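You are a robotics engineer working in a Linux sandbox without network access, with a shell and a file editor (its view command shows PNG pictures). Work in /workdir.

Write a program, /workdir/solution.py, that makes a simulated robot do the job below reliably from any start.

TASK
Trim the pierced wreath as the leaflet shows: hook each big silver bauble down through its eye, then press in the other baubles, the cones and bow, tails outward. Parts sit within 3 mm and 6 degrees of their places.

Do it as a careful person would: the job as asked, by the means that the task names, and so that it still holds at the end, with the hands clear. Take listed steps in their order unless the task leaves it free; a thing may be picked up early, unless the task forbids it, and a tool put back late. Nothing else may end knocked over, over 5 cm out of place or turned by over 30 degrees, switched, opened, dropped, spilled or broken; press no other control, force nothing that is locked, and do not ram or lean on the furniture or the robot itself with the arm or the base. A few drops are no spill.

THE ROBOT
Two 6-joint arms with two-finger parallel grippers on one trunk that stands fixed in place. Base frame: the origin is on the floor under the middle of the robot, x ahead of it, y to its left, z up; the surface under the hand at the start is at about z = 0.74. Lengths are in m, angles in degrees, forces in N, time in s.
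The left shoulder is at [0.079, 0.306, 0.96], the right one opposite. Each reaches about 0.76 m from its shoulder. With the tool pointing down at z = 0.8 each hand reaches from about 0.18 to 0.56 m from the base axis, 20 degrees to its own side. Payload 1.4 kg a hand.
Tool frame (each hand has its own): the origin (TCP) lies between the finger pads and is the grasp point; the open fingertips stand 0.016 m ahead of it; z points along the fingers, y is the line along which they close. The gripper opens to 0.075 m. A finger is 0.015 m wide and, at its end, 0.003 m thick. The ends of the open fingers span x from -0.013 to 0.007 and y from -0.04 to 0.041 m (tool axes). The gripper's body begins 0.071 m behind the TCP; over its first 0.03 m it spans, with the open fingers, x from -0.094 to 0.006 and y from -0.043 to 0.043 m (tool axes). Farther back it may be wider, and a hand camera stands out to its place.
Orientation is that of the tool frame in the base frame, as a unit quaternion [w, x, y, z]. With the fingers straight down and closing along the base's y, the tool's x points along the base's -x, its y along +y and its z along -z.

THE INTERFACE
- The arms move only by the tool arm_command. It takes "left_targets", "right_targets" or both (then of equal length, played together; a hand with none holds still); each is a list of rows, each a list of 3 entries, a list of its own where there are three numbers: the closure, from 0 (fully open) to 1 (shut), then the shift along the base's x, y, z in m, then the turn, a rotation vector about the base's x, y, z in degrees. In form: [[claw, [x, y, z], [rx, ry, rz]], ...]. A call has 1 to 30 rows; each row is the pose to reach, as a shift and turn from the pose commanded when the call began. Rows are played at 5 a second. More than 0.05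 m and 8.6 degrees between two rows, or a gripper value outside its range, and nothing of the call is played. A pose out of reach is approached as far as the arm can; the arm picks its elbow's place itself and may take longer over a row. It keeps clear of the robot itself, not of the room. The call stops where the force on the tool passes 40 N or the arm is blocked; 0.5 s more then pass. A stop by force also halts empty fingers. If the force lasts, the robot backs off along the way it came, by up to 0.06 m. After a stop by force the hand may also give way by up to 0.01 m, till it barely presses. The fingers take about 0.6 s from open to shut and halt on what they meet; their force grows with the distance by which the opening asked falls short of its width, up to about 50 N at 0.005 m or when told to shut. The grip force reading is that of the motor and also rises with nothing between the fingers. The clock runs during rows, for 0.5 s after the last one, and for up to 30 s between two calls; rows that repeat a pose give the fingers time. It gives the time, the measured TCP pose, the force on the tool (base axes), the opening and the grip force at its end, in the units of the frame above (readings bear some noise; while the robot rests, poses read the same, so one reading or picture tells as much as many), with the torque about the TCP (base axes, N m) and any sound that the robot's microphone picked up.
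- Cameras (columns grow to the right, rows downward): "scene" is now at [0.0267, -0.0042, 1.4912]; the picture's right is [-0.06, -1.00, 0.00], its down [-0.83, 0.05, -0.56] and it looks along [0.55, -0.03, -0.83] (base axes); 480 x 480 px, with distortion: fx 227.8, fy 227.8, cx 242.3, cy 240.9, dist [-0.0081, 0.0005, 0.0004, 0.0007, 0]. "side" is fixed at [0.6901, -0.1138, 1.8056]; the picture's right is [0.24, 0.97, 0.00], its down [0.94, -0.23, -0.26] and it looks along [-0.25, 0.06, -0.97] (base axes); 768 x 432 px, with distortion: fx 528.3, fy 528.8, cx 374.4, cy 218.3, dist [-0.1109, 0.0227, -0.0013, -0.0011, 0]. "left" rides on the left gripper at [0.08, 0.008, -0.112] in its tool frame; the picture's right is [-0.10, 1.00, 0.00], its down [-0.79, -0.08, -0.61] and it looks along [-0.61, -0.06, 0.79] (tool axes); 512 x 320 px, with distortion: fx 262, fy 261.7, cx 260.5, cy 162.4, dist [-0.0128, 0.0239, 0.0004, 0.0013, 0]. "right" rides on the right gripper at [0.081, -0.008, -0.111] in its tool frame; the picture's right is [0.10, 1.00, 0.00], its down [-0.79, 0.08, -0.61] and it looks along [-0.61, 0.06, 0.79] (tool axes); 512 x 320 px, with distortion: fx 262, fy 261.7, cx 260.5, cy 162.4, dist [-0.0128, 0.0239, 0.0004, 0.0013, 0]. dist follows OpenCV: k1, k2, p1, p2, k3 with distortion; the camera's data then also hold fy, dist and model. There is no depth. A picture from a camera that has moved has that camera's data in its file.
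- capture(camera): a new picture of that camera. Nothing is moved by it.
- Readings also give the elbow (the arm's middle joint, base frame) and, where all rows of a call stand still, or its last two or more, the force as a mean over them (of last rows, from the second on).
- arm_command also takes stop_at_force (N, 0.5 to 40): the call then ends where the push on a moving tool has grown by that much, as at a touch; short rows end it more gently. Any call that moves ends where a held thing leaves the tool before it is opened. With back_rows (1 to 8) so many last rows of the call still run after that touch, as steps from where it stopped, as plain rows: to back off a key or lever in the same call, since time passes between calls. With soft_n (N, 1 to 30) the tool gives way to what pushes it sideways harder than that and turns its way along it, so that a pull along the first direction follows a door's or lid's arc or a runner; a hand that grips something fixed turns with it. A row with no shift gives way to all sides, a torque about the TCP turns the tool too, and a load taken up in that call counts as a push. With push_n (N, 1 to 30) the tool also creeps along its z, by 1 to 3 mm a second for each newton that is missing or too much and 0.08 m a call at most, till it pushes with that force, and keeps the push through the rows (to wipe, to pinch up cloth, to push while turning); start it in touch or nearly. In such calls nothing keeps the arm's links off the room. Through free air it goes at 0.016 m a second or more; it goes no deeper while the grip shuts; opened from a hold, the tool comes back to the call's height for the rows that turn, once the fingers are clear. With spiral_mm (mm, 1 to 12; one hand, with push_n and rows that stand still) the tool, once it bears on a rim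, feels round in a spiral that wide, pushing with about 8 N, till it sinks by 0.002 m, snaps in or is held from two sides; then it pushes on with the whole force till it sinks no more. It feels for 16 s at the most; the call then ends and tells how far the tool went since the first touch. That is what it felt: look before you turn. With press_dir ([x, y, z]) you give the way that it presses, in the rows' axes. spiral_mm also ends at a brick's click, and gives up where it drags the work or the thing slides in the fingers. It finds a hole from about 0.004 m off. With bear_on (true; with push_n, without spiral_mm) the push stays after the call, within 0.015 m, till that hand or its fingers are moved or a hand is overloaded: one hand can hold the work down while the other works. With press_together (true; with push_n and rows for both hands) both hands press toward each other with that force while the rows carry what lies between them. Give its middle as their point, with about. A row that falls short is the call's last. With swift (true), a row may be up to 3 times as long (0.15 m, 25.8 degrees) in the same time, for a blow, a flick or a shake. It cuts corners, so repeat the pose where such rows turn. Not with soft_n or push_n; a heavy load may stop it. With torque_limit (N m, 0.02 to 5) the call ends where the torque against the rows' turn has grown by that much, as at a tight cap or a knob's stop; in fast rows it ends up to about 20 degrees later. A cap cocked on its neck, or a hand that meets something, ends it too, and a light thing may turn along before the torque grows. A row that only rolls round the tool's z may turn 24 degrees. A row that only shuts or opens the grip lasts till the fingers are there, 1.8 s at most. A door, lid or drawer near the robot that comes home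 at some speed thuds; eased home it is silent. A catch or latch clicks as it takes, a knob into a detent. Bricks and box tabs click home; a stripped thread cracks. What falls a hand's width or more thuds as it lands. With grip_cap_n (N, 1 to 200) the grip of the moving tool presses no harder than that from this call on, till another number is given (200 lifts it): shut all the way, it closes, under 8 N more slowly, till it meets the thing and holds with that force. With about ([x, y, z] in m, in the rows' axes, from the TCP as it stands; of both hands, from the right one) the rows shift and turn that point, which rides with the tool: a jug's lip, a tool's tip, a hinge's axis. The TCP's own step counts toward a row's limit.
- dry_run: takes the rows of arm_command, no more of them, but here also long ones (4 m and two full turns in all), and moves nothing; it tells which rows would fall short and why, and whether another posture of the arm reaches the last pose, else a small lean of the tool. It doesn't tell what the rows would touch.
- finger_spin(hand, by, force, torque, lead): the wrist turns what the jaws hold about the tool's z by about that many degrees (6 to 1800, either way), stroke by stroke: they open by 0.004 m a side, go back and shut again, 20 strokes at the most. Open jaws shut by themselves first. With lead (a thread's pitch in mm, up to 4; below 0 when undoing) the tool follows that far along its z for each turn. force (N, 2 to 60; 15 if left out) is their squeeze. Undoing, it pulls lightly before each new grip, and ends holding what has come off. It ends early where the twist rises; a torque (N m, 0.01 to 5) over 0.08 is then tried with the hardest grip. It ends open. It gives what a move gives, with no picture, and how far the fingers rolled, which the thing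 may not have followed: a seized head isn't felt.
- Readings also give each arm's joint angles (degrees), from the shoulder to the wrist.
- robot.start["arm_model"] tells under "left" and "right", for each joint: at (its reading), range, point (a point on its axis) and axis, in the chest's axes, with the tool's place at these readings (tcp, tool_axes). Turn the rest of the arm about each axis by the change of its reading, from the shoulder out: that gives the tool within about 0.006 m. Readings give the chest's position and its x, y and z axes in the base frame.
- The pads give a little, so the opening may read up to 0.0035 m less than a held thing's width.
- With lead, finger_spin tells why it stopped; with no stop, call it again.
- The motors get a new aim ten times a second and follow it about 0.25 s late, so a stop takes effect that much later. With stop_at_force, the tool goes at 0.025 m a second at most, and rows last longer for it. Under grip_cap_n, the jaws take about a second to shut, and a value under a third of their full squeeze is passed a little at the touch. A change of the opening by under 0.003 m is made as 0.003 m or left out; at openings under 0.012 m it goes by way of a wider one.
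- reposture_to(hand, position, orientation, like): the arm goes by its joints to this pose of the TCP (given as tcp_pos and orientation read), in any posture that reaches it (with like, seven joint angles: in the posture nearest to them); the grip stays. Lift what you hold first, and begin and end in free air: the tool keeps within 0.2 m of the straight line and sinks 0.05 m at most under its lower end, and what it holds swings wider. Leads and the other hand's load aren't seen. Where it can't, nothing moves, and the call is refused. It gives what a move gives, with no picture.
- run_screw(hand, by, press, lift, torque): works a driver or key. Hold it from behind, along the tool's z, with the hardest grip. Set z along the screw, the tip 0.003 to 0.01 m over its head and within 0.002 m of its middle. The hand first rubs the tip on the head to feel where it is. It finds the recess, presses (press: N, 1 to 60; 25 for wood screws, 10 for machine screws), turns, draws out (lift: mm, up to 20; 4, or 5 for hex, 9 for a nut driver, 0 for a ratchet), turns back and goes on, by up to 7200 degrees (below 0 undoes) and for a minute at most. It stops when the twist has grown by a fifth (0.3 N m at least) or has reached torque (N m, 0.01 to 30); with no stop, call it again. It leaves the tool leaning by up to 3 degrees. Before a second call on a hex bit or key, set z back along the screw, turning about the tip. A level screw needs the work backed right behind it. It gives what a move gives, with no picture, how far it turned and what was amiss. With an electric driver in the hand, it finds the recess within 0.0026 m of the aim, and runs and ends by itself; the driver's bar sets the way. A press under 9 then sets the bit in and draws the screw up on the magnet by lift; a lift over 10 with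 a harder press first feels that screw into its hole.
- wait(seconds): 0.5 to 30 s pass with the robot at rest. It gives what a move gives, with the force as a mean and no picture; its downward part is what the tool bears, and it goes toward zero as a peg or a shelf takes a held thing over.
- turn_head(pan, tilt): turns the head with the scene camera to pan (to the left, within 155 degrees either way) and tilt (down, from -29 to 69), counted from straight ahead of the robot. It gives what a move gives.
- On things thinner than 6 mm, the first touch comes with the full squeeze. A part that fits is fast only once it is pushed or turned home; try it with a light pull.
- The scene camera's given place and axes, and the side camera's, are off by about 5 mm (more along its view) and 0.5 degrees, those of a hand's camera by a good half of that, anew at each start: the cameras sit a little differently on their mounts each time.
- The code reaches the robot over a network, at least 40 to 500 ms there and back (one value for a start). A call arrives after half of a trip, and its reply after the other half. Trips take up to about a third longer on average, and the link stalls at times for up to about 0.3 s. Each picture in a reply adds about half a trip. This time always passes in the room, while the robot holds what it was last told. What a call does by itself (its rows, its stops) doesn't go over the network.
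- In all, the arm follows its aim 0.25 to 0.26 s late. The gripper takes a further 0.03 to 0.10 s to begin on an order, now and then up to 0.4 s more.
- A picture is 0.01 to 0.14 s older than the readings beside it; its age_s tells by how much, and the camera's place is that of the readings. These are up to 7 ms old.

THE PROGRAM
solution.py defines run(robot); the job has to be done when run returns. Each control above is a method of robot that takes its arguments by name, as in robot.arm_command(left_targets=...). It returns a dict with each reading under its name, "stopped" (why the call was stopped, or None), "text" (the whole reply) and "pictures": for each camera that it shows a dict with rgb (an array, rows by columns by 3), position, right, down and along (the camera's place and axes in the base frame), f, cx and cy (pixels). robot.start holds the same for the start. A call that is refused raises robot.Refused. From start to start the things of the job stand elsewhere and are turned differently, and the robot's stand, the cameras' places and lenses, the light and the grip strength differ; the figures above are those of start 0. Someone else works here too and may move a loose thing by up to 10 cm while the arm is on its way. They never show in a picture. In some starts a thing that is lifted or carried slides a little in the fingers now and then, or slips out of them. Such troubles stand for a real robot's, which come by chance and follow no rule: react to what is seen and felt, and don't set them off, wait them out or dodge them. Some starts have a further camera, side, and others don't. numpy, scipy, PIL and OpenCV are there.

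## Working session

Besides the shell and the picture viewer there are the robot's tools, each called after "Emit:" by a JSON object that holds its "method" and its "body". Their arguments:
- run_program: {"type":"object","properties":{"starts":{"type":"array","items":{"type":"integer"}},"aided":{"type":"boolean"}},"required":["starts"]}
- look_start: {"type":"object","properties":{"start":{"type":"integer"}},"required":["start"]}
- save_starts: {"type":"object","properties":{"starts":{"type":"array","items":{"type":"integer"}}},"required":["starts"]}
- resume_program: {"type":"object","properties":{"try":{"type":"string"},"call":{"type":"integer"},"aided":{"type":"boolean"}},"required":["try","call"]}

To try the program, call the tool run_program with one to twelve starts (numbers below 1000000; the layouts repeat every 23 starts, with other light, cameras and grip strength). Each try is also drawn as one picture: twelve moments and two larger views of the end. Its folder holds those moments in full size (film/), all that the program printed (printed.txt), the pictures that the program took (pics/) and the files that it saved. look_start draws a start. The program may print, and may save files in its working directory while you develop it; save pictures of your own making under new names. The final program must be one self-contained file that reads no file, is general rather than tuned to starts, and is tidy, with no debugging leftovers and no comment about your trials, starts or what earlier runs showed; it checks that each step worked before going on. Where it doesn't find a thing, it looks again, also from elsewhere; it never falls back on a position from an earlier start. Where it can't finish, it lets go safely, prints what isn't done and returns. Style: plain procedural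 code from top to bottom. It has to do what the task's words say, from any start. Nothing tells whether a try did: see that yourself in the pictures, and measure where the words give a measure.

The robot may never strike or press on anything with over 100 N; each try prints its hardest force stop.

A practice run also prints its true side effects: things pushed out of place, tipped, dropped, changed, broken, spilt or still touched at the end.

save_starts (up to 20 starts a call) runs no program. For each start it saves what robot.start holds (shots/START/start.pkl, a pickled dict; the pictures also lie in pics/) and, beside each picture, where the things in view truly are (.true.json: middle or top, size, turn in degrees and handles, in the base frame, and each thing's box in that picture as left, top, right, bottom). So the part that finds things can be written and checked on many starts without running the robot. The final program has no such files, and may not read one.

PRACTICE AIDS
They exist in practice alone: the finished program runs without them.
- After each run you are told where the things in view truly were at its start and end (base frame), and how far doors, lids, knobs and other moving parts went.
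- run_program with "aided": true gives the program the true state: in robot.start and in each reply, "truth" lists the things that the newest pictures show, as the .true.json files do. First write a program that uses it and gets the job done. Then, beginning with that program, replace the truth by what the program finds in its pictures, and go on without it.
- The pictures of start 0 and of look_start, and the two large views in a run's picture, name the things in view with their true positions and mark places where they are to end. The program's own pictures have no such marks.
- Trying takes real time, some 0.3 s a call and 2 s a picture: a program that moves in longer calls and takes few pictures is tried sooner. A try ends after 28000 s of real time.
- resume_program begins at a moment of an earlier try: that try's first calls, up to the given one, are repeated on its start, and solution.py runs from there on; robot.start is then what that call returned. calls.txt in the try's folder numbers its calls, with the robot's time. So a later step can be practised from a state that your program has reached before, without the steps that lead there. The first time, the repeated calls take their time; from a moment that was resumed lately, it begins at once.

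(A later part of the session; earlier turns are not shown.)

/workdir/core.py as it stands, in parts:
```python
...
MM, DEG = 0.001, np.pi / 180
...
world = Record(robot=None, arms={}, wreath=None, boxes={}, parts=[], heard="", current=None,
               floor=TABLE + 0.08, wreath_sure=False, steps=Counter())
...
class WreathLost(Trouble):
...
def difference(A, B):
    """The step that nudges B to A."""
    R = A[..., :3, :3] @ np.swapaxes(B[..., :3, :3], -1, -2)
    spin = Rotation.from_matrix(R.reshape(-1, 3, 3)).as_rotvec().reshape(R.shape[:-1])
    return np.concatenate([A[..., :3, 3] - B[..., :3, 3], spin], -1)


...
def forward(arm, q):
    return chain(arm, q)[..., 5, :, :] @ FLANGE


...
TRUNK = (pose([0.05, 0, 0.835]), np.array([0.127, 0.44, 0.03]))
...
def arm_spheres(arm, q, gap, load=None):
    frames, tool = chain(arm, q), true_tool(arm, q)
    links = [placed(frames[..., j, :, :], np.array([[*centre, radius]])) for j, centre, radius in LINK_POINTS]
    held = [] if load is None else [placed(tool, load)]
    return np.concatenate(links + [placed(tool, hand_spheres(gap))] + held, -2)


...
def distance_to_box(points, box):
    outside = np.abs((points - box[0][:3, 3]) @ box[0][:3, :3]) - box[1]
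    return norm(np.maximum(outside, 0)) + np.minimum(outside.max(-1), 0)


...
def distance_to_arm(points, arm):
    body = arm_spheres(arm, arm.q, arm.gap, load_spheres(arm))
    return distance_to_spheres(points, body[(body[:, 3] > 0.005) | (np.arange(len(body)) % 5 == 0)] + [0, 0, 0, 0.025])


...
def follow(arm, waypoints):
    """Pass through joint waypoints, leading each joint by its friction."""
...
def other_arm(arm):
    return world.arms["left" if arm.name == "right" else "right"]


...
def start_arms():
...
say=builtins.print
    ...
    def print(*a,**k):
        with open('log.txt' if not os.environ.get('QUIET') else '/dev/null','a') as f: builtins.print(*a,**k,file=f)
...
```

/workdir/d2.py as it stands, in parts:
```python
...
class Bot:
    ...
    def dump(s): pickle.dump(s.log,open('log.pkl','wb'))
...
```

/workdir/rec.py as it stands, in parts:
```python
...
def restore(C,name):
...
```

```bash
cd /workdir && python3 lg.py 038_start0 0 900 | cut -c1-190 | head -150
```

```text
S 3 n 312 t 647
 examine hook [460.8 196 742.9] z [0.97 0.25 0] [49 30 13] [87 30 15] T449,187,744/105/90
 off [-45.1 310 -40.5 -93.4 38.8 -80.5] False False
 plan cost 4.3 edges 4243 legs [(L,1,4,1.0),(R,8,pass,1.7),(put,0,5,1.6)]
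 before the grip [1.7 0.4 0.1 0 0 -0.1] [12 9 0] [13 11 1]
 at grip [0.7 -0.8 1.4 -0.1 -0.4 -0] n=329 gap 10.5
   ~hook 449,187,744/105/90>449,189,745/108/87 n330
 closed on 1.4 n=330 gap 0.3
   ~hook 449,189,745/108/87>372,128,827/129/77 n332
 to pass [1.1 -0 4.6 -0.3 9.5 -0.4] [1 2 0] [30 2 0] [0.4 0.2 0] T371,127,827/129/77
the hook part is not seen in the fingers
S 3 n 338 t 709
   ~hook 372,128,827/129/77>523,-12,744/123/90 n344
S 3 n 347 t 735
 examine hook [534.8 0.95 743.2] z [0.84 0.55 0.03] [64 16 12] [93 22 16] T523,-12,744/123/90
 off [28.9 114.9 -40.5 -94.8 22.5 -67.1] False False
 plan cost 4.5 edges 119570 legs [(L,1,27,1.1),(R,8,pass,2.0),(put,0,6,1.4)]
 before the grip [-0 -0.4 -0 -0 -0 0.1] [20 18 8] [33 18 9]
 at grip [-0.4 0.4 0.1 -1 -1 -0.4] n=360 gap 9.9
 closed on 1.4 n=361 gap 0
   ~hook 523,-12,744/123/90>508,-1,744/119/90 n362
 to pass [2.8 0.1 3.2 1.3 9.2 2.8] [0 4 6] [32 4 9] [0.1 -0.1 -0 0.3 0.1 -0] T508,-1,744/119/90
the hook part is not seen in the fingers
S 3 n 373 t 784
S 3 n 380 t 803
 examine hook [445.8 45.5 819.1] z [-0.83 -0.18 0.52] [11 22 4] [76 36 9] T508,-1,744/119/90
 examine hook [452.3 44.9 816.2] z [-0.22 -0.09 0.97] [11 39 2] [123 54 18] T508,-1,744/119/90
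the hook part is not where it was
S 3 n 387 t 819
 examine hook [651.1 182.6 745.9] z [-0.03 -1 -0.03] [73 20 16] [97 29 17] T655,193,744/-2/90
 off [145.1 296.6 -40.5 27.8 -110.1 109.2] False False
 plan cost 0 edges 62819 legs
 no plan at start 0 at goal 1143
 plan cost 0 edges 65421 legs
 no plan at start 0 at goal 1239
 plan cost 0 edges 88580 legs
 no plan at start 0 at goal 28651
 stroke left merit 4 square 1 cost 0 tilt 26 [-78.8 -13.9 0] [18 3.4 -1.9] 368
 before the grip [1.8 0.2 0.1 0.1 -0 -0.3] [33 10 8] [38 12 9]
 at grip [0 -0.8 1 -0.2 0.1 -0.1] n=405 gap 0
   ~hook 655,193,744/-2/90>591,197,744/-21/91 n408
 raked n=408 gap 0
S 3 n 411 t 870
 examine hook [585 187.3 743.7] z [-0.4 -0.91 0.03] [46 25 15] [85 27 16] T591,197,744/-21/90
 examine hook [584.1 187.3 744.3] z [-0.35 -0.93 -0.02] [93 31 20] [129 36 23] T591,197,744/-21/90
 off [78.1 301.3 -40.5 8.8 -107 96.9] False False
 plan cost 0 edges 95504 legs
 no plan at start 0 at goal 1252
 plan cost 0 edges 90572 legs
 no plan at start 0 at goal 1211
 plan cost 0 edges 115494 legs
 no plan at start 0 at goal 29654
 stroke left merit 4 square 1 cost 0 tilt 21 [-78.8 -13.9 0] [20.3 3.8 -1.3] 239
 before the grip [0.9 0.6 0.1 0.1 0 -0.1] [29 18 9] [39 18 9]
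 at grip [0.9 -0.1 1.1 0.1 1.1 0.3] n=430 gap 0
   ~hook 591,197,744/-21/91>579,204,744/-70/90 n432
 raked n=433 gap 0
S 3 n 436 t 927
 examine hook [528.3 180.3 771.9] z [0.7 0.54 -0.48] [8 23 9] [75 31 9] T579,204,744/-70/90
 examine hook [532.2 170.9 772.4] z [0.06 -0.8 -0.6] [4 18 13] [112 19 20] T579,204,744/-70/90
the hook part is not where it was
S 3 n 445 t 947
 examine hook [330.4 227.8 744.1] z [0.98 -0.21 0.01] [60 29 13] [93 34 13] T314,227,744/78/90
 off [-175.5 341.8 -40.5 -87.6 63.8 -99.2] False False
 plan cost 4.2 edges 4782 legs [(L,1,1,1.0),(R,8,pass,1.5),(put,0,5,1.7)]
 before the grip [-0.5 0.9 -0.1 -0 0 0.1] [4 12 1] [6 12 1]
 at grip [0 -0.4 0.8 0.2 -0.5 0] n=458 gap 9.9
 closed on 1.4 n=459 gap 0
   ~hook 314,227,744/78/90>256,-50,886/25/23 n461
 to pass [0 -0 -0.4 -1.3 0.2 -0.4] [6 1 0] [29 1 0] [-1.2 -0 -0.1] T579,204,744/-70/90
the hook part is not seen in the fingers
S 3 n 466 t 986
   ~hook 256,-50,886/25/23>435,139,762/-127/180 n470
S 3 n 473 t 1004
 examine hook [446 164.5 791.6] z [0.17 0.17 0.97] [4 23 0] [45 24 0] T435,139,762/-127/180
 examine hook [414.8 161.4 793.1] z [-0.5 0.41 0.76] [8 30 0] [97 53 11] T435,139,762/-127/180
the hook part is not where it was
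S 3 n 480 t 1019
 examine hook [520.2 10.6 744.3] z [0.9 0.42 -0.15] [70 24 5] [82 30 17] T508,-1,744/119/90
 off [14.3 124.6 -40.5 -94.5 29.7 -73.1] False False
 plan cost 4.2 edges 4894 legs [(L,1,9,1.6),(R,8,pass,1.2),(put,0,8,1.4)]
 before the grip [0.9 -0.5 -0 -0 0 0.6] [13 12 7] [36 15 9]
 at grip [-0.3 1 1.6 -0.2 -0.2 -0.2] n=499 gap 9.9 [thud]
   ~hook 508,-1,744/119/90>508,-3,744/117/88 n500
 closed on 1.4 n=500 gap 0 [thud]
   ~hook 508,-3,744/117/88>383,132,842/5/76 n503
 to pass [-1.4 0.3 -1.8 -3 -0.8 0.9] [68 7 8] [78 7 9] [0.5 0.2 0.2 -0.2 1.3 0] T435,139,762/-127/180
 at grip [0.6 0.8 1.3 0.2 -0.2 0.3] n=514 gap 16.7 [thud]
 closed on 7.9 n=515 gap 6.8 [thud]
   ~hook 383,132,842/5/76>419,186,821/-45/79 n522
the right arm stopped: row 8 (row 8: the arm would meet the robots body; short by 0.004 m and 3 degrees)
   ~hook 419,186,821/-45/79>457,193,744/-70/90 n528
the right arm stopped: row 4 (row 4: the arm would meet the robots body; short by 0.005 m and 1 degrees)
S 4 n 529 t 1119
 examine hook [439.4 192 743.9] z [-0.94 -0.34 0.03] [40 0 4] [51 0 5] T457,193,744/-70/90
 examine hook [439.3 192.3 743.5] z [-0.94 -0.34 0.01] [60 12 11] [89 14 14] T457,193,744/-70/90
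 off [-66.3 85.2 -40.5 -32.9 -90.4 61.6] False False
 plan cost 4.6 edges 122730 legs [(L,1,3,1.0),(R,8,pass,1.2),(put,7,32,2.4)]
 before the grip [2.2 1.1 0.1 -0 0 0.3] [34 12 5] [39 18 9]
 at grip [-0.3 -0.1 0.9 -0.3 -1 0.1] n=553 gap 9.9 [thud]
 closed on 1.4 n=554 gap 0 [thud]
   ~hook 457,193,744/-70/90>255,117,842/24/33 n556
 to pass [-0.4 0 -0.3 -0.5 -1.3 -0.9] [67 7 7] [81 9 9] [0 0.1 0.1 -0.7 0.8 0.1] T435,139,762/-127/180
 at grip [0 -0.1 -0.8 1.4 0.2 0.1] n=571 gap 16.7 [thud]
   ~hook 255,117,842/24/33>256,118,841/24/33 n572
 closed on 7.9 n=572 gap 6.8 [thud]
S 4 n 577 t 1212
 plan cost 5.7 edges 105816 legs [(put,0,31,5.7)]
   ~hook 256,118,841/24/33>504,106,803/-96/1 n579
 in hand [1.1 0 -0.1 -1 -4 -1.2] [0 23 6] [10 25 6] [7 22] doubt [0.8 1.3] T435,139,762/-127/180
 in hand [-0.8 -0.1 0.2 0.6 -0.7 0.7] [6 36 11] [8 40 15] [8 21 18] doubt [0.7 1] T435,139,762/-127/180
 eye [-1.2 -3.4 -4.8] [96 8 12] [114 11 19]
   ~hook 504,106,803/-96/1>498,94,791/-95/6 n592
   ~eyed 472,89,788/109/116>470,84,789/94/120 n594
the right arm cannot go straight on
S 4 n 598 t 1260
 plan cost 0 edges 111986 legs
 no plan at start 0 at goal 1132
 plan cost 0 edges 103137 legs
 no plan at start 0 at goal 1106
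 plan cost 0 edges 146273 legs
 no plan at start 0 at goal 31116
   ~eyed 470,84,789/94/120>466,77,789/32/109 n599
   ~hook 498,94,791/-95/6>571,5,762/-23/180 n604
S 4 n 607 t 1280
 examine hook [531.7 -16.1 779.4] z [-0.73 -0.46 0.51] [10 18 1] [54 18 5] T571,5,762/-23/180
 examine hook [538.4 18.8 777.5] z [-0.58 -0.58 0.57] [11 34 8] [122 42 10] T571,5,762/-23/180
the hook part is not where it was
S 4 n 621 t 1306
 examine hook [436.2 136 749.1] z [0.07 -0.65 -0.76] [21 11 4] [45 36 7] T435,139,762/-127/180
 examine hook [436.2 127.1 736.8] z [-0.14 -0.07 -0.99] [20 14 0] [45 17 0] T435,139,762/-127/180
 examine hook [569.2 214.3 737] z [-0.95 -0.08 -0.29] [11 31 0] [53 36 0] T579,204,744/-70/90
 examine hook [563.8 203.9 744.7] z [-0.94 -0.35 -0] [78 43 12] [142 54 13] T579,204,744/-70/90
 examine hook [564 203.8 744.6] z [-0.94 -0.35 -0] [124 61 15] [190 72 20] T579,204,744/-70/90
 examine hook [544.8 -91.8 802] z [0.28 -0.62 -0.73] [0 29 14] [75 36 18] T571,5,762/-23/180
 examine hook [542.3 -95.1 796] z [-0.09 0.83 0.54] [0 29 10] [117 37 12] T571,5,762/-23/180
 examine hook [551.8 203.8 797] z [-0.36 -0.02 0.93] [22 22 3] [75 36 9] T579,204,744/-70/90
 examine hook [553.3 202.1 793.2] z [-0.51 0.65 0.56] [22 28 0] [111 42 4] T579,204,744/-70/90
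 examine hook [207.2 152.6 826.4] z [0.45 -0.89 -0.1] [4 15 7] [37 30 12] T435,139,762/-127/180
 examine hook [169.2 143.1 783] z [-0.97 0.2 0.13] [0 28 11] [71 45 16] T435,139,762/-127/180
 examine hook [564.1 204.3 744.1] z [-0.94 -0.35 -0] [60 31 13] [85 36 17] T579,204,744/-70/90
 off [58.5 97.2 -40.5 -32.3 -90.8 62.3] False False
 plan cost 6.9 edges 119722 legs [(L,1,37,2.4),(put,0,37,1.1),(R,1,21,1.1),(L,8,pass,1.3),(put,0,4,1.0)]
 before the grip [-0.4 0 -0 0 -0.1 -0.2] [34 18 9] [48 18 9]
 at grip [-0 -0.1 1.1 -0.2 -1.1 -0.2] n=754 gap 9.9
 closed on 1.4 n=755 gap 0
   ~hook 579,204,744/-70/90>510,-2,750/-5/91 n757
 in hand [1.5 0.3 4.1 -1.6 -8.7 1.3] [0 6 1] [52 6 18] [5 2] doubt [1.2 1.5] T435,139,762/-127/180
the hook part is not seen in the fingers
   ~hook 510,-2,750/-5/91>509,-3,749/-5/91 n761
```

```bash
cd /workdir && cat rec.py && sed -n 313,345p runs/038_start0/calls.txt | cut -c1-120; ls -la --time-style=full-iso runs/038_start0/ck_* | awk '{print $7,$9}' | sort | sed -n '1,12p;$p'; nproc; free -m
```

```text
# development wrapper: records every call and reply
import pickle,time,cv2,copy,numpy as np
class TimeUp(Exception): pass
class Rec:
    def __init__(s,robot): s.robot=robot; s.start=robot.start; s.Refused=robot.Refused; s.log=[]; s.truth=robot.start.get('truth'); s.n=0; s.last=robot.start; s.clock=0; s.known=[]; s.limit=1e9
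    def __getattr__(s,name):
        f=getattr(s.robot,name)
        def g(**kw):
            s.n+=1; r=f(**kw)
            if r.get('truth'): s.truth=r['truth']; s.watch()
            if s.clock>s.limit: s.limit=1e9; raise TimeUp()
            s.last=r; s.clock=r.get('clock',s.clock)
            return r
        return g
    def watch(s):
        T=s.truth; d=lambda a,b:np.linalg.norm(np.subtract(a['centre'],b['centre']))+1e3*(a['name']!=b['name'])
        K=list(s.known); new=[]
        for t in T:
            k=min(K,key=lambda k:d(k,t),default=None)
            if k is not None and d(k,t)<.0016 and abs(k['tilt']-t['tilt'])<3: K.remove(k)
            else: new.append(t)
        for t in new:
            k=min(K,key=lambda k:d(k,t),default=None); total={'pierced wreath':1,'velvet bow':1,'stemmed pine cone':2}.get(t['name'],3)
            if k is not None and d(k,t)<10 and (d(k,t)<.02 or sum(x['name']==t['name'] for x in s.known)>=total):
                K.remove(k); s.known.remove(k)
                with open('log.txt','a') as f: print('      MOVED',t['name'].split()[-2:],k['centre'],k['yaw'],k['tilt'],'->',t['centre'],t['yaw'],t['tilt'],'n',s.n,file=f)
            s.known.append(t)
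def packview(v):
    d={k:x for k,x in vars(v).items() if k not in('rgb','free','arm') and isinstance(x,(np.ndarray,float,int,str))}
    d['gains']=v.arm.gains if v.arm else np.ones(3,np.float32); d['rgb']=cv2.imencode('.png',np.clip(v.rgb/d['gains']-11.5,0,255).astype(np.uint8))[1]; d['free']=cv2.imencode('.png',v.free.astype(np.uint8))[1]; d['arm']=v.arm.name if v.arm else None
    return d
def unpackview(d,C):
    v=C.Record(**d); v.cues={}; v.rgb=(cv2.imdecode(d['rgb'],1).astype(np.float32)+12)*d.get('gains',np.float32(1)); v.free=cv2.imdecode(d['free'],0).astype(np.float32); v.arm=C.world.arms.get(d['arm']); return v
def checkpoint(C,name,extra=None,only=None):
    """pickles the world; views are packed, shapes go by name"""
    class P(pickle.Pickler):
        def persistent_id(s,o):
            if isinstance(o,C.Record) and hasattr(o,'rgb'): return ('view',pickle.dumps(packview(o)))
            if isinstance(o,C.Record) and hasattr(o,'solids'): return ('shape',o.kind)
            if o is C.world.robot: return ('robot',0)
    keep=[(p,p.views) for p in C.world.parts if p is not only and p is not getattr(C.world,'current',None)]
    for p,v in keep: p.views=[]
    w=dict(vars(C.world))
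    if only is not None: w.pop('surveyed',None)
    with open(name,'wb') as f: P(f).dump((w,C.world.robot.n,extra))
    for p,v in keep: p.views=v
def restore(C,name):
    views=[]
    class U(pickle.Unpickler):
        def persistent_load(s,k):
            if k[0]=='shape': return C.SHAPES[k[1]]
            if k[0]=='robot': return C.world.robot
            d=pickle.loads(k[1]); v=unpackview(d,C); views.append((v,d['arm'])); return v
    w,n,extra=U(open(name,'rb')).load()
    vars(C.world).update(w)
    for v,a in views: v.arm=C.world.arms.get(a)
    if C.world.robot is not None: C.world.robot.n=n
    return extra
313 651.7 s arm_command
314 651.8 s capture
315 659.0 s arm_command
316 659.1 s capture
317 667.2 s arm_command
318 668.1 s arm_command
319 670.7 s arm_command
320 674.8 s arm_command
321 674.9 s capture
322 677.0 s arm_command
323 678.7 s arm_command
324 681.0 s arm_command
325 682.4 s arm_command
326 683.9 s arm_command
327 685.3 s arm_command
328 686.7 s arm_command
329 688.4 s arm_command
330 690.0 s arm_command
331 692.7 s arm_command
332 697.9 s arm_command
333 699.7 s arm_command
334 706.5 s arm_command
335 707.5 s arm_command
336 707.7 s capture
337 707.9 s capture
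338 709.3 s wait
339 716.4 s arm_command
340 717.4 s arm_command
341 723.0 s arm_command
342 726.4 s arm_command
343 728.0 s arm_command
344 729.5 s arm_command
345 731.9 s arm_command
14:24:35.016739461 runs/038_start0/ck_338.pkl
14:25:14.108741110 runs/038_start0/ck_347.pkl
14:26:31.624744379 runs/038_start0/ck_373.pkl
14:26:59.164745541 runs/038_start0/ck_380.pkl
14:27:30.784746875 runs/038_start0/ck_387.pkl
14:29:03.312750777 runs/038_start0/ck_411.pkl
14:30:37.684754758 runs/038_start0/ck_436.pkl
14:31:09.636756105 runs/038_start0/ck_445.pkl
14:32:30.936759534 runs/038_start0/ck_466.pkl
14:33:08.388761114 runs/038_start0/ck_473.pkl
14:33:38.548762386 runs/038_start0/ck_480.pkl
14:36:07.784768681 runs/038_start0/ck_520.pkl
15:25:10.836892814 runs/038_start0/ck_1602.pkl
2
               total        used        free      shared  buff/cache   available
Mem:            3984         352        3193          13         675        3632
Swap:              0           0           0
```

```bash
cd /workdir && cat src/e_fit.py src/f_find.py
```

```text
# ---------------------------------------------------------------- fitting shapes to pictures

VIEW_NOISE = np.array([0.7, 0.7, 0.4])
DIMPLE_HEIGHT = 0.7905


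def between(value, low, high):
    return np.clip((value - low) / (high - low), 0, 1)


def cue(view, name):
    """How much each pixel looks like one of the parts' materials, from 0 to 1."""
    if name not in view.cues:
        R, G, B = np.log(cv2.GaussianBlur(view.rgb, (0, 0), 0.7)).transpose(2, 0, 1)
        light = cv2.GaussianBlur(np.log(view.rgb.mean(2)), (0, 0), 0.6)
        if name == "wire":
            box = np.ones((5, 5), np.uint8)
            ridges = [cv2.morphologyEx(light, way, box) for way in (cv2.MORPH_TOPHAT, cv2.MORPH_BLACKHAT)]
            likeness = between(np.maximum(*ridges), 0.05, 0.2)
        elif name == "cone":
            rough = np.clip(np.abs(light - cv2.GaussianBlur(light, (0, 0), 1.8)) * 2000, 0, 255).astype(np.uint8)
            likeness = (between(cv2.medianBlur(rough, 5) / 2000, 0.007, 0.025) * between(light, 5.2, 4.7)
                        * between(R - G, 0.19, 0.29) * between(R - G, 0.7, 0.55) * between(R + B - 2 * G, -0.25, -0.1))
        else:
            likeness = {"red": between(R + B - 2 * G, 0.25, 0.9),
                        "bow": between(R + B - 2 * G, 0.18, 0.4),
                        "gold": between(G - B, 0.4, 0.58) * between(R - G, 0.08, 0.16) * between(R - G, 0.7, 0.55),
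                        "bead": between(B - R, 0.2, 0.55),
                        "stem": between(G - 0.85 * R - 0.15 * B, -0.04, 0.08),
                        "silver": between(B - R, -0.35, -0.15) * between(light, 4.3, 4.8)}[name]
        view.cues[name] = (likeness * view.free).astype(np.float32)
    return view.cues[name]


def unhidden(eye, points, parts=()):
    """Whether none of the given parts' spheres and no fixed thing stands between the eye and each point."""
    steps = np.array([1, 5, 10, 16, 24, 34, 48, 70, 100, 140])[:, None] * MM
    on_the_way = points[..., None, :] + unit(eye - points)[..., None, :] * steps
    return distance_to_room(on_the_way.reshape(-1, 3), parts, MM).reshape(on_the_way.shape[:-1]).min(-1) > 0


def outline(shape, view, T):
    """Points on the outline of a shape at the pose T, their normals in the picture and their pieces' numbers."""
    hulls, rows = [], []
    for piece in shape.solids:
        pixels = project(view, carry(T, piece))
        ring = cv2.convexHull(pixels.astype(np.float32), returnPoints=False)[:, 0]
        ring = np.r_[ring, ring[0]]
        sides = np.diff(pixels[ring], axis=0)
        normals, run = unit(sides)[:, ::-1] * [1, -1], np.r_[0, np.cumsum(norm(sides))]
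        at = np.arange(1, run[-1], max(2, run[-1] / 80))
        side = np.searchsorted(run, at) - 1
        share = ((at - run[side]) / norm(sides)[side])[:, None]
        rows.append((piece[ring[side]] * (1 - share) + piece[ring[side + 1]] * share, normals[side]))
        hulls.append((normals, (normals * pixels[ring[:-1]]).sum(1)))
    for wire in shape.wires:
        rows.append((wire, unit(np.gradient(project(view, carry(T, wire)), axis=0))[:, ::-1] * [1, -1]))
    points, normals = (np.concatenate(column) for column in zip(*rows))
    pieces = np.repeat(np.arange(len(rows)), [len(row[0]) for row in rows])
    pixels, outer = project(view, carry(T, points)), np.ones(len(points), bool)
    for k, (sides, limits) in enumerate(hulls):
        outer &= (pieces == k) | ((pixels @ sides.T - limits).max(1) > 1.2)
    return points[outer], normals[outer], pieces[outer]


def find_edges(part, view, T, reach):
    """Match the visible outline of a part at the pose T to edges and thin lines in the picture."""
    shape = part.shape
    points, normals, pieces = outline(shape, view, T)
    if len(points):
        shown = seen(view, carry(T, points)) & unhidden(view.pose[:3, 3], carry(T, points), part_spheres(part))
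        points, normals, pieces = points[shown], normals[shown], pieces[shown]
    if len(points) < 8:
        return None
    pixels = project(view, carry(T, points))
    slide, inside, outside, middle = edge_profiles(view.rgb, pixels, normals, reach + 1.5)
    light = middle.mean((1, 2))[:, None]
    strength = norm(inside - outside)[:, 3:-3] / light / 1.7
    merit = np.minimum(strength, 0.12 + 0.2 * strength) / 0.15
    for name in set(shape.materials) - {"silver", "wire"}:
        own = np.array(shape.materials)[pieces] == name
        if own.any():
            _, within, beyond, _ = edge_profiles(cue(view, name), pixels[own], normals[own], reach + 1.5)
            merit[own] *= np.clip(2 * (within[:, 2:-4] - beyond[:, 4:-2]), 0.05, 1)
    wire = pieces >= len(shape.solids)
    before, after, on = inside[wire, :-6], outside[wire, 6:], middle[wire, 3:-3]
    strength[wire] = (norm(2 * on - before - after) - 0.8 * norm(before - after)) / light[wire] / 3.4
    merit[wire] = np.clip(strength[wire], 0, 0.1 + 0.2 * strength[wire]) / 0.1
    slide = slide[3:-3]
    offset, _, merit = strongest(slide, strength, merit * np.exp(-0.5 * (slide / reach) ** 2))
    return Record(view=view, points=points, normals=normals, pieces=pieces, trust=np.minimum(merit, 1),
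                  found=pixels + normals * offset[:, None])


def edge_misses(edges, T):
    return ((project(edges.view, carry(T, edges.points)) - edges.found) * edges.normals).sum(-1)


def fit_part(part, views, T, stiffness, reaches=(8, 5, 3, 2, 2), prior=None):
    """Refine a part's pose on its outline in the views, in each of which it may be shifted or swollen a little."""
    prior, count = T if prior is None else prior, len(part.shape.materials)
    for reach in reaches:
        matches = [edges for view in views if (edges := find_edges(part, view, T, reach))]
        slips = np.zeros((len(matches), 3))
        for _ in range(3):
            normal, gradient, couplings = stiffness.copy(), stiffness @ difference(T, prior), []
            for edges, slip in zip(matches, slips):
                misses = edge_misses(edges, nudged(T, SMALL_STEPS))
                J = np.c_[(misses[1:] - misses[0]).T / 1e-5, edges.normals, edges.pieces < len(part.shape.solids)]
                edges.miss = misses[0] + J[:, 6:] @ slip
                weighted = J.T * edges.trust / (1 + (2.5 * edges.miss / reach) ** 2)
                H, g = weighted @ J, weighted @ misses[0]
                own = np.linalg.inv(H[6:, 6:] + np.diag((VIEW_NOISE * [edges.view.slack, edges.view.slack, 1]) ** -2))
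                normal += H[:6, :6] - H[:6, 6:] @ own @ H[6:, :6]
                gradient += g[:6] - H[:6, 6:] @ own @ g[6:]
                couplings.append((own, H[6:, :6], g[6:]))
            step = -np.linalg.solve(normal, gradient)
            T, slips = nudged(T, step), [-own @ (g + H @ step) for own, H, g in couplings]
    met, expected = np.zeros((2, count))
    for edges in matches:
        edges.met = (edges.trust > 0.2) & (np.abs(edges.miss) < 1.2)
        met += np.bincount(edges.pieces, edges.met, count)
        expected += np.bincount(edges.pieces, minlength=count)
    return Record(pose=T, covariance=np.linalg.inv(normal), met=met, expected=expected, matches=matches, slips=slips)


def probe_merit(shape, views, T):
    """How well the colours agree with the shape at each of the poses T."""
    merit = np.zeros(len(T))
    for view in views:
        centres = project(view, T[:, None, :3, 3])
        radius = shape.core * view.focal[0] / norm(T[0, :3, 3] - view.pose[:3, 3])
        for name, points, weight in shape.probes:
            pixels = project(view, carry(T, points))
            likeness = cv2.GaussianBlur(cv2.dilate(cue(view, name), np.ones((1 + 2 * (name == "wire"),) * 2)), (0, 0), 1)
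            counted = norm(pixels - centres) > radius if norm(points).min() > shape.core else 1
            merit += weight * (sample(likeness - 0.3 * view.free, pixels) * counted).mean(1)
    heights = carry(T, shape.spheres[:, :3])[..., 2] - shape.spheres[:, 3]
    return merit / len(views) - np.maximum(TABLE - 0.002 - heights.min(1), 0) / 0.02 - heights[:, -1] / 0.3


def likely_poses(shape, views, centre, spread):
    """A few distinct poses near a centre that agree best with the colours in the views."""
    T = pose(centre + random.normal(size=(12000, 3)) * spread / 2, Rotation.random(12000, random).as_matrix())
    merit = probe_merit(shape, views, T)
    for keep, angle in ((150, 14), (80, 10), (40, 7), (20, 5), (12, 3), (6, 0)):
        marks, chosen = carry(T, shape.marks), []
        for i in np.argsort(-merit)[:600]:
            if len(chosen) < keep and (norm(marks[chosen] - marks[i]).max(-1, initial=0) > 0.006).all():
                chosen.append(i)
        T = T[chosen]
        if not angle:
            return T
        steps = random.normal(size=(len(T), 2400 // keep, 6)) * np.repeat([spread * angle / 14, angle * DEG], 3)
        trials = nudged(T[:, None], steps * (np.arange(steps.shape[1]) > 0)[:, None])
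        merits = probe_merit(shape, views, trials.reshape(-1, 4, 4)).reshape(len(T), -1)
        T, merit = trials[np.arange(len(T)), merits.argmax(1)], merits.max(1)


def votes(shape, views, centres):
    """How well a blob of the shape's colour and size shows at each centre, over the views that can see it."""
    around = polar(1, np.arange(8) * np.pi / 4)[:, :2]
    total, count = np.zeros((2, len(centres)))
    for view in views:
        pixels, distance = project(view, centres), norm(centres - view.pose[:3, 3])
        shown = seen(view, centres)
        if shown.any():
            shown[shown] = unhidden(view.pose[:3, 3], centres[shown] + UP * shape.core / 2)
        offsets = around * (shape.core * view.focal[0] / distance)[:, None, None]
        likeness = cv2.GaussianBlur(cue(view, shape.materials[0]), (0, 0), 1.5)
        inner, middle, outer = (sample(likeness, pixels[:, None] + k * offsets).mean(1) for k in (0.3, 0.65, 1.5))
        weight = shown * np.minimum(0.3 / distance, 1.5) ** 2
        total, count = total + weight * ((inner + middle) / 2 - 0.7 * outer), count + weight
    return total / (count + 0.3)


def grid(low, high, cell):
    return np.stack(np.meshgrid(*map(np.arange, low, high, [cell] * 3), indexing="ij"), -1).reshape(-1, 3)


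def spring(shift, angle):
    return np.diag(np.r_[np.ones(3) * shift, np.ones(3) * angle] ** -2.0)


def edge_field(view):
    """The direction of the edges in a picture, as the cosine and sine of twice their normal's angle."""
    if "edges" not in view.cues:
        image = cv2.GaussianBlur(np.log(view.rgb), (0, 0), 0.8)
        dx, dy = (cv2.Sobel(image, -1, *order, scale=0.125) for order in ((1, 0), (0, 1)))
        xx, yy, xy = (cv2.GaussianBlur(product.mean(2), (0, 0), 0.7) for product in (dx * dx, dy * dy, dx * dy))
        view.cues["edges"] = np.dstack([xx - yy, 2 * xy]) * (view.free / (xx + yy + 0.012 ** 2))[..., None]
    return view.cues["edges"]


def rim_votes(shape, views, centres):
    """How well the rim of a ball shows around each of a set of centres."""
    total = np.zeros(len(centres))
    for view in views:
        pixels = project(view, ball_rims(view.pose[:3, 3], centres, shape.radius))
        x, y = unit(np.roll(pixels, 1, 1) - np.roll(pixels, -1, 1)).transpose(2, 0, 1)
        total += (sample(edge_field(view), pixels) * np.dstack([y * y - x * x, -2 * x * y])).sum(-1).mean(1)
    return total / len(views)


def search_part(part, views, centre):
    """The best fit of a part that lies near a centre, turned any way."""
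    shape = part.shape
    if shape.kind == "silver":
        centres = np.vstack([grid(np.r_[centre[:2] - 0.034, z], np.r_[centre[:2] + 0.034, z + MM], 1.5 * MM)
                             for z in (TABLE + shape.radius, DIMPLE_HEIGHT)])
        centre = centres[(rim_votes(shape, views, centres) + 0.3 * votes(shape, views, centres)).argmax()]
    else:
        centres = grid(centre - 0.024, centre + 0.024, 0.004)
        centre = centres[votes(shape, views, centres).argmax()]
        if shape.radius:
            centres = grid(centre - 0.012, centre + 0.012, 1.5 * MM)
            centre = centres[rim_votes(shape, views, centres).argmax()]
    return fit_any_way(part, views, centre)


def merit_of(shape, fit):
    return (fit.met - 0.4 * fit.expected) @ shape.importance


def buried(shape, T):
    """How many of a shape's spheres lie inside the wreath but in none of its holes."""
    local = carry(inverse(world.wreath) @ T, shape.spheres[:, :3])
    bores, angles = np.array([(BORES[kind], angle * DEG) for kind, angle in PLACES]).T
    in_hole = (norm((local[:, None] - polar(HOLE_CIRCLE, angles))[..., :2]) < bores + 3 * MM).any(1)
    return ((local[:, 2] < -3 * MM) & (np.abs(norm(local[:, :2]) - HOLE_CIRCLE) < 0.022) & ~in_hole).sum()


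def fit_any_way(part, views, centre):
    shape, loose = part.shape, partial(fit_part, part, views, stiffness=spring(0.005, 0.2), reaches=(5, 3, 2))
    starts = likely_poses(shape, views, centre, 0 if shape.radius else shape.core / 4)
    fits = [loose(T) for T in (pose(centre, part.pose[:3, :3]), *starts)]
    if shape.kind == "silver":
        level = [pose(centre) @ turn(2, heading(carry(T, shape.marks)[0] - centre)) for T in starts[:3]]
        fits = [loose(T, stiffness=spring(0.005, [2 * DEG, 2 * DEG, 0.2])) for T in level] + fits
    if shape.kind == "hook":
        fits += [loose(pose(centre) @ turn(2, spin * DEG) @ lie) for spin in (0, 30, 60) for lie in (turn(0, 90 * DEG), np.eye(4))]
        bead = max(fits, key=lambda fit: fit.met[0] - 0.4 * fit.expected[0]).pose
        fits += [loose(bead @ turn(1, quarter * DEG) @ turn(2, flip * DEG)) for quarter in (0, 90, 180, 270) for flip in (0, 180)]
    fits.insert(0, fit_part(part, views, part.pose, spring(0.003, 0.05)))
    return fits[np.argmax([merit_of(shape, fit) - 4 * buried(shape, fit.pose) - min(2 * rank, 6)
                           for rank, fit in enumerate(fits)])]


# ---------------------------------------------------------------- finding the parts

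def blob_rays(shape, view):
    """Rays through the spots in a picture that look most like the shape."""
    likeness = cue(view, shape.materials[0])
    size = shape.core * view.focal[0] / (view.pose[2, 3] - TABLE) * 0.45
    blobs = cv2.GaussianBlur(likeness, (0, 0), size) - 0.8 * cv2.GaussianBlur(likeness, (0, 0), 2 * size)
    peaks = np.argwhere((blobs == cv2.dilate(blobs, np.ones((9, 9)))) & (blobs > 0.06))
    peaks = peaks[np.argsort(-blobs[tuple(peaks.T)])[:8]]
    return rays(view, peaks[:, ::-1]) if len(peaks) else np.zeros((0, 3))


def likely_centres(shape, views):
    """Distinct points over the table at which the views agree on a blob like the shape, and their votes."""
    heights, centres = TABLE + shape.core / 2 + np.arange(0, 0.065, 0.004), []
    for view in views:
        sight = blob_rays(shape, view)
        sight = sight[sight[:, 2] < -0.3]
        centres += list((view.pose[:3, 3] + sight * (heights[:, None, None] - view.pose[2, 3]) / sight[:, 2:]).reshape(-1, 3))
    centres = np.array(centres).reshape(-1, 3)
    centres = centres[(np.abs(centres - world.wreath[:3, 3]) < [0.36, 0.58, 1]).all(1)]
    above = np.minimum(distance_to_room(centres, [], 0.1), centres[:, 2] - TABLE)
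    centres = centres[(above > shape.core / 3 - 0.004) & (above < 0.04)]
    merit, chosen = votes(shape, views, centres), []
    for i in np.argsort(-merit):
        if merit[i] > 0.08 and (norm(centres[chosen, :2] - centres[i, :2]) > shape.core + 0.012).all():
            chosen.append(i)
    return centres[chosen], merit[chosen]


def best_views(views, centre, count=4):
    """The nearest views that show a point."""
    views = [view for view in views if seen(view, centre[None])[0]
             and unhidden(view.pose[:3, 3], centre[None] + 0.01 * UP)[0]]
    return sorted(views, key=lambda view: norm(view.pose[:3, 3] - centre))[:count]


def new_part(kind, T):
    return Record(kind=kind, shape=SHAPES[kind], pose=T, holder=None, in_hand=None, views=[], place=None, presses=0,
                  snapped=False, doubted=False, failures=0, strokes=0)


def part_at(place):
    return next((part for part in world.parts if part.place == place), None)


def share_met(fit):
    """How much of a part's outline was found where the fit has it."""
    return fit.met.sum() / (fit.expected.sum() + 20)


def missing(kind):
    return sum(place == kind for place, _ in PLACES) - sum(part.kind == kind for part in world.parts)


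def is_new(part):
    return all(norm(part.pose[:3, 3] - other.pose[:3, 3]) > 0.4 * (part.shape.core + other.shape.core) + 0.008
               for other in world.parts if other is not part and not other.holder)


def find_parts(views):
    """Add the missing parts that the views show clearly; gives those that they only hint at, likeliest first."""
    doubtful = []
    for kind in ("red", "gold", "bow", "silver", "cone", "hook"):
        found = []
        for centre, vote in zip(*likely_centres(SHAPES[kind], views)) if missing(kind) else ():
            part = new_part(kind, pose(centre))
            if len(found) < missing(kind) + 4 and is_new(part) and (near := best_views(views, centre)):
                fit = search_part(part, near, centre)
                part.pose = fit.pose
                found.append((share_met(fit) + vote / 2, part))
        for merit, part in sorted(found, key=lambda pair: -pair[0]):
            print("  candidate", kind, part.pose[:3, 3] * 1e3, "%.2f" % merit, missing(kind), is_new(part))  #D
            if missing(kind) and is_new(part):
                (world.parts if merit > CLEAR.get(kind, 0.9) else doubtful).append(part)
    return doubtful


CLEAR = {"silver": 1.02, "hook": 0.85}


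def look_closely(part):
    """A picture of a part from near by and from a side from which it has not been seen yet."""
    centre, shape, choices = part.pose[:3, 3], part.shape, []
    marks = carry(part.pose, np.vstack([shape.marks * 0.9, [0, 0, 0]])) + 0.004 * UP
    own, others = placed(part.pose, shape.spheres[shape.spheres[:, 3] > 0.01]), part_spheres(part)
    for arm in world.arms.values():
        q, cameras = standpoints(arm, centre, 0.12 + 3 * shape.core, 0.4, 55 * DEG)
        eyes = cameras[:, :3, 3]
        merit = -norm(eyes - centre) / 0.05 - 1.5 * is_parked(arm)
        if part.views:
            earlier = unit(np.array([view.pose[:3, 3] for view in part.views]) - centre)
            merit += 4 * np.minimum(norm(unit(eyes - centre)[:, None] - earlier).min(1), 0.6)
        best = safe_ones(arm, q, merit, 60)
        shown = [(unhidden(eye, marks, others) & in_sight(eye, marks, own)).mean() for eye in eyes[best]]
        if len(best):
            choices.append((arm, q[best], merit[best] + 4 * np.array(shown)))
    for arm, q, merit in sorted(choices, key=lambda choice: -choice[2].max()):
        try:
            make_way(arm, q[merit.argmax()])
            part.views = part.views[-3:] + [look_from_best(arm, q, merit)]
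        except Trouble as trouble:
            print(trouble)
            continue
        if is_on_wreath(part.pose):
            register(part.views[-1])
        return
    raise Trouble(f"the {part.kind} part cannot be looked at")


def settled(shape, T):
    """A fitted pose laid exactly on the table or a board, where it nearly is so."""
    if shape.kind == "hook" and abs(T[2, 1]) > np.cos(12 * DEG):
        T = nudged(T, np.r_[0, 0, 0, np.cross(T[:3, 1] * np.sign(T[2, 1]), UP)])
    spheres = placed(T, shape.spheres)
    gap = (spheres[:, 2] - spheres[:, 3]).min() - support(T[None, :3, 3])[0][0]
    return shifted(T, -gap * UP) if abs(gap) < 2.5 * MM else T


def examine(part):
    """Look at a part till its pose is certain; tells whether it is there at all."""
    part.views = []
    look_closely(part)
    for count in range(2, 6):
        look_closely(part)
        fit = search_part(part, part.views, part.pose[:3, 3])
        telling = fit.met[part.shape.importance == 1].sum()
        print("  examine", part.kind, fit.pose[:3, 3] * 1e3, "z", fit.pose[:3, 2], fit.met, fit.expected, dev_truth(part))  #D
        if share_met(fit) < 0.45:
            if count > 2:
                dev_mark("lost", part, fit.pose)  #D
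                return False
            continue
        part.pose = settled(part.shape, fit.pose)
        if part.kind in ("red", "gold") and telling < 12 and fit.pose[2, 3] > BOARD_TOP + 0.015 and count > 2:
            part.pose = pose(fit.pose[:3, 3])
            break
        if part.kind == "cone" and share_met(fit) > 0.55 and fit.pose[2, 2] > 0.95 and not fit.expected[1]:
            break
        if share_met(fit) > 0.6 and telling >= 20 and telling > 0.5 * fit.expected[part.shape.importance == 1].sum():
            break
    return share_met(fit) >= 0.45


def check_neighbours(part):
    """Make sure in the close pictures of a part that the loose parts around it are still where they were."""
    for other in list(world.parts):
        if other is not part and other.place is None and not other.holder and norm(other.pose[:3, 3] - part.pose[:3, 3]) < 0.15:
            fit = fit_part(other, part.views, other.pose, spring(0.002, 0.05), (5, 3, 2))
            if len(fit.matches) > 1 and share_met(fit) > 0.6:
                other.pose = fit.pose
            elif fit.expected.sum() > 100 and share_met(fit) < 0.25:
                print("  neighbour gone", other.kind, other.pose[:3, 3], fit.met, fit.expected)  #D
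                forget(other)
    find_parts(part.views)


def forget(part):
    world.parts = [other for other in world.parts if other is not part]


def search_table(arms):
    """Survey the table on the given arms' sides, find the boards and then all parts that are missing."""
    views = []
    for arm in world.arms.values():
        park(arm)
    overview = look()
    for arm in arms:
        own = survey(arm)
        find_board(arm.name, [overview] + own)
        views += own
        park(arm)
    world.floor = TABLE
    for part in find_parts(views):
        if missing(part.kind) and is_new(part) and examine(part) and is_new(part):
            world.parts.append(part)
```

```bash
cd /workdir && cat t18.py; grep -n "robots body" runs/03[78]_start*/log.txt | cut -c1-170 | awk -F: '{print $1}' | uniq -c; cat > t44.py <<'E'
from dv import *
import glob,re
class R: n=0
world.robot=R()
for d in sorted(glob.glob('runs/03[78]_start*')):
    L=open(d+'/log.txt').read().splitlines(); cks=sorted(int(re.search(r'ck_(\d+)',f).group(1)) for f in glob.glob(d+'/ck_*.pkl'))
    for i,l in enumerate(L):
        if 'robots body' in l and i+1<len(L) and (m:=re.search(r'STEP place \d+ n (\d+)',L[i+1])) and int(m.group(1)) in cks:
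            rec.restore(C,f'{d}/ck_{m.group(1)}.pkl'); a=world.arms[l.split()[1]]; o=other_arm(a)
            s=arm_spheres(a,a.q,a.gap)
            say(d[5:],m.group(1),a.name,np.round(a.q/DEG),'other',np.round(o.q/DEG),'d %.3f'%(distance_to_arm(s[:,:3],o)-s[:,3]+.025).min(),'trunk %.3f'%(distance_to_box(s[:,:3],TRUNK)-s[:,3]).min(),l[-40:])
E
python3 t44.py
```

```text
from dv import *
rec.restore(C,f'runs/016_start10/ck.pkl')
O=pickle.load(open('v/layouts2.pkl','rb'))
def layout(s,upto):
    L,world.wreath,world.boxes,E=O[s]; world.floor=TABLE; [setattr(world.arms[n],"errors",e) for n,e in E.items()]; world.parts=[new_part(*x) for x in L]
    for place,(kind,ang) in enumerate(PLACES[:upto]):
        p=[p for p in world.parts if p.kind==kind and p.place is None][0]; p.place=place; p.pose=goals(place)[0]
if __name__=='__main__':
  for s in (10,0,3):
    layout(s,3); p=[p for p in world.parts if p.kind=='hook'][0]
    R=stations(p); G,W=sample_grips(p.shape); G=G[W>.015]; W=W[W>.015]
    ang=np.arctan2(-G[:,2,2],np.abs(G[:,1,2]))/DEG   # tilt toward the legs when lying
    cam=np.sign(-G[:,2,0]*0+G[:,2,0])  # camera on the bead's side
    for name,sel in (('up',R[:,2,2]>.9),('lying table',(R[:,2,2]<.1)&(R[:,2,3]<.76)),('lying board',(R[:,2,2]<.1)&(R[:,2,3]>.76))):
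        Q=R[sel][:120]
        for arm in world.arms.values():
            r,g=np.indices((len(Q),len(G))).reshape(2,-1); T=Q[r]@G[g]; ok=(T[:,2,2]<-.3)&np.isfinite(strain(joints_for(arm,T))); r,g=r[ok],g[ok]
            c=crowding(arm,p,Q[r],G[g],W[g],np.full(len(g),PLAY)); f=np.isfinite(c)
            for sg in (1,-1):
                m=cam[g]==sg
                print(s,name,len(Q),arm.name,sg,'reach',np.histogram(ang[g][m],np.arange(20,75,5))[0],'free',np.histogram(ang[g][m&f],np.arange(20,75,5))[0])
```

```bash
cd /workdir && grep -h "meet the" runs/03[78]_start*/log.txt | cut -c1-170 | sed 's/row [0-9]*//g; s/short by.*//' | sort | uniq -c; sed -i "s/'robots body' in l/'meet the' in l/" t44.py; python3 t44.py | awk '{k=$1 $3 $4 $5 $6 $7 $8 $9; if(!(k in s)){s[k]=1; print}}' | head -40
```

```text
     29 the left arm stopped:  (: the arm would meet the robot's body; 
      2 the right arm stopped:  (: the arm would meet the robot's body; 
```

```bash
cd /workdir && grep -n -A2 "meet the" runs/038_start0/log.txt | cut -c1-150; grep -n -A1 "meet the" runs/037_start2[02]/log.txt | cut -c1-150 | head -20; cat > t44.py <<'E'
from dv import *
import glob,re
class R: n=0
world.robot=R()
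for d in sorted(glob.glob('runs/03[78]_start*')):
    L=open(d+'/log.txt').read().splitlines(); cks=sorted(int(re.search(r'ck_(\d+)',f).group(1)) for f in glob.glob(d+'/ck_*.pkl'))
    for i,l in enumerate(L):
        if 'meet the' in l and i+1<len(L) and (m:=re.search(r'STEP place \d+ n (\d+)',L[i+1])) and int(m.group(1)) in cks:
            rec.restore(C,f'{d}/ck_{m.group(1)}.pkl'); a=world.arms[l.split()[1]]; o=other_arm(a)
            s=arm_spheres(a,a.q,a.gap)
            print(d[5:],m.group(1),a.name,np.round(a.q/DEG),'other',np.round(o.q/DEG),'d %.3f'%(distance_to_arm(s[:,:3],o)-s[:,3]+.025).min(),'trunk %.3f'%(distance_to_box(s[:,:3],TRUNK)-s[:,3]).min(),l[-40:],file=sys.stderr)
E
python3 t44.py 2>&1 | head -40; tail -3 log.txt
```

```text
142:the right arm stopped: row 8 (row 8: the arm would meet the robot's body; short by 0.004 m and 3.0 degrees)
143-      MOVED ['wreath', 'hook'] [0.419, 0.186, 0.821] -45.0 79 -> [0.441, 0.194, 0.803] -56.0 77 n 523
144-      MOVED ['wreath', 'hook'] [0.441, 0.194, 0.803] -56.0 77 -> [0.442, 0.195, 0.765] -58.0 78 n 526
--
147:the right arm stopped: row 4 (row 4: the arm would meet the robot's body; short by 0.005 m and 1.0 degrees)
148-STEP place 4 n 529 t 1119
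149-  examine hook [439.35 192.02 743.85] z [-0.94 -0.34  0.03] [40.  0.  4.] [51.  0.  5.] ('TRUE', [0.457, 0.193, 0.744], -70.0, 90)
runs/037_start20/log.txt:1015:the left arm stopped: row 16 (row 16: the arm would meet the robot's body; short by 0.007 m and 2.0 degrees)
runs/037_start20/log.txt:1016:the left arm stopped: row 1 (row 1: the arm would meet the robot's body; short by 0.01 m and 6.0 degrees)
runs/037_start20/log.txt:1017:the left arm stopped: row 1 (row 1: the arm would meet the robot's body; short by 0.008 m and 5.0 degrees)
runs/037_start20/log.txt:1018:the left arm stopped: row 1 (row 1: the arm would meet the robot's body; short by 0.014 m and 7.0 degrees)
runs/037_start20/log.txt-1019-      MOVED ['gold', 'bauble'] [0.208, 0.047, 0.813] -6.0 8 -> [0.209, 0.049, 0.813] -5.0 9 n 1435
--
runs/037_start20/log.txt:1022:the left arm stopped: row 20 (row 20: the arm would meet the robot's body; short by 0.015 m and 4.0 degrees)
runs/037_start20/log.txt:1023:the left arm stopped: row 1 (row 1: the arm would meet the robot's body; short by 0.014 m and 5.0 degrees)
runs/037_start20/log.txt:1024:the left arm stopped: row 1 (row 1: the arm would meet the robot's body; short by 0.018 m and 7.0 degrees)
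runs/037_start20/log.txt:1025:the left arm stopped: row 1 (row 1: the arm would meet the robot's body; short by 0.012 m and 6.0 degrees)
runs/037_start20/log.txt:1026:the left arm stopped: row 1 (row 1: the arm would meet the robot's body; short by 0.022 m and 6.0 degrees)
runs/037_start20/log.txt:1027:the left arm stopped: row 1 (row 1: the arm would meet the robot's body; short by 0.018 m and 5.0 degrees)
runs/037_start20/log.txt:1028:the left arm stopped: row 1 (row 1: the arm would meet the robot's body; short by 0.019 m and 6.0 degrees)
runs/037_start20/log.txt:1029:the left arm stopped: row 1 (row 1: the arm would meet the robot's body; short by 0.011 m and 6.0 degrees)
runs/037_start20/log.txt-1030-the left arm has no place to look from
runs/037_start20/log.txt:1031:the left arm stopped: row 1 (row 1: the arm would meet the robot's body; short by 0.018 m and 7.0 degrees)
runs/037_start20/log.txt:1032:the left arm stopped: row 1 (row 1: the arm would meet the robot's body; short by 0.019 m and 5.0 degrees)
runs/037_start20/log.txt:1033:the left arm stopped: row 1 (row 1: the arm would meet the robot's body; short by 0.02 m and 6.0 degrees)
runs/037_start20/log.txt:1034:the left arm stopped: row 1 (row 1: the arm would meet the robot's body; short by 0.018 m and 5.0 degrees)
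runs/037_start20/log.txt:1035:the left arm stopped: row 1 (row 1: the arm would meet the robot's body; short by 0.011 m and 7.0 degrees)tail: cannot open 'log.txt' for reading: No such file or directory
```

```bash
cd /workdir && cat > solution.py <<'E'
import sys; sys.path.insert(0,'/workdir')
from dv import *
def run(robot):
    world.robot=robot; start_arms(); a=world.arms['left']; out=[]
    base=np.array([20,-10,80,60,0,0])*DEG
    follow(a,[base]); first=True
    for q4 in (-85,-65,-45,45,55,65,72,79,85):
        for q5 in (-85,-70,-55,-40,-25,-10,10,25,40,55,70,85):
            Q=np.array([[20,-10,80,q4,q5,q6] for q6 in np.arange(-115,116,10.)]); lead=np.linspace(a.aim/DEG,[20,-10,80,q4*.6,q5*.6,-115],4)[1:]
            Q=np.vstack([lead,Q])*DEG
            rows=[[0,s[:3].tolist(),(s[3:]/DEG).tolist()] for s in difference(forward(a,Q),forward(a,a.aim))]
            try: r=robot.dry_run(left_targets=rows); t=r['text']
            except robot.Refused as e: t='REFUSED '+str(e); r={}
            if first: say(r); first=False
            out.append((q4,q5,t))
    pickle.dump(out,open('guard.pkl','wb'))
E
```

```text
(no output)
```

Emit:
{"method": "run_program", "body": {"starts": [0]}}

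```text
start 0: the program ran to its end; ended at 19 s after 111 calls; force stops 0; side effects: none; picture: runs/039_start0/film.png
truly, at the start (base frame, m): pierced wreath middle [0.517, -0.013, 0.756], turned -90.0 degrees; big eyed bauble middle [0.408, 0.32, 0.786], turned -151.0 degrees; big eyed bauble middle [0.483, 0.318, 0.786], turned -151.0 degrees; big eyed bauble middle [0.558, 0.316, 0.786], turned -151.0 degrees; beaded wreath hook middle [0.449, 0.187, 0.744], turned 105.0 degrees; capless red bauble middle [0.376, -0.241, 0.782], turned -93.0 degrees; capless gold bauble middle [0.372, -0.312, 0.782], turned -93.0 degrees; beaded wreath hook middle [0.655, 0.193, 0.744], turned -2.0 degrees; capless red bauble middle [0.438, -0.244, 0.782], turned -93.0 degrees; capless gold bauble middle [0.477, -0.416, 0.758], turned -30.0 degrees; beaded wreath hook middle [0.314, 0.227, 0.744], turned 78.0 degrees; capless red bauble middle [0.5, -0.247, 0.782], turned -93.0 degrees; capless gold bauble middle [0.587, -0.402, 0.758], turned 52.0 degrees; stemmed pine cone middle [0.375, -0.427, 0.753], turned -61.0 degrees; stemmed pine cone middle [0.663, -0.216, 0.753], turned -175.0 degrees; velvet bow middle [0.603, -0.289, 0.77], turned -93.0 degrees
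truly, at the end (base frame, m): pierced wreath middle [0.517, -0.013, 0.756], turned -90.0 degrees; big eyed bauble middle [0.408, 0.32, 0.786], turned -151.0 degrees; big eyed bauble middle [0.483, 0.318, 0.786], turned -151.0 degrees; big eyed bauble middle [0.558, 0.316, 0.786], turned -151.0 degrees; beaded wreath hook middle [0.449, 0.187, 0.744], turned 105.0 degrees; capless red bauble middle [0.376, -0.241, 0.782], turned -93.0 degrees; capless gold bauble middle [0.372, -0.312, 0.782], turned -93.0 degrees; beaded wreath hook middle [0.655, 0.193, 0.744], turned -2.0 degrees; capless red bauble middle [0.438, -0.244, 0.782], turned -93.0 degrees; capless gold bauble middle [0.477, -0.416, 0.758], turned -30.0 degrees; beaded wreath hook middle [0.314, 0.227, 0.744], turned 78.0 degrees; capless red bauble middle [0.5, -0.247, 0.782], turned -93.0 degrees; capless gold bauble middle [0.587, -0.402, 0.758], turned 52.0 degrees; stemmed pine cone middle [0.375, -0.427, 0.753], turned -61.0 degrees; stemmed pine cone middle [0.663, -0.216, 0.753], turned -175.0 degrees; velvet bow middle [0.603, -0.289, 0.77], turned -93.0 degrees
{'stopped': None, 'text': 'left hand would fall short: row 3, 12 (row 3: the arm is stretched; short by 0.148 m and 255.0 degrees; another posture of the arm reaches the last pose)', 'left hand would fall short': 'row 3, 12 (row 3: the arm is stretched; short by 0.148 m and 255.0 degrees; another posture of the arm reaches the last pose)', 'pictures': {}}
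```

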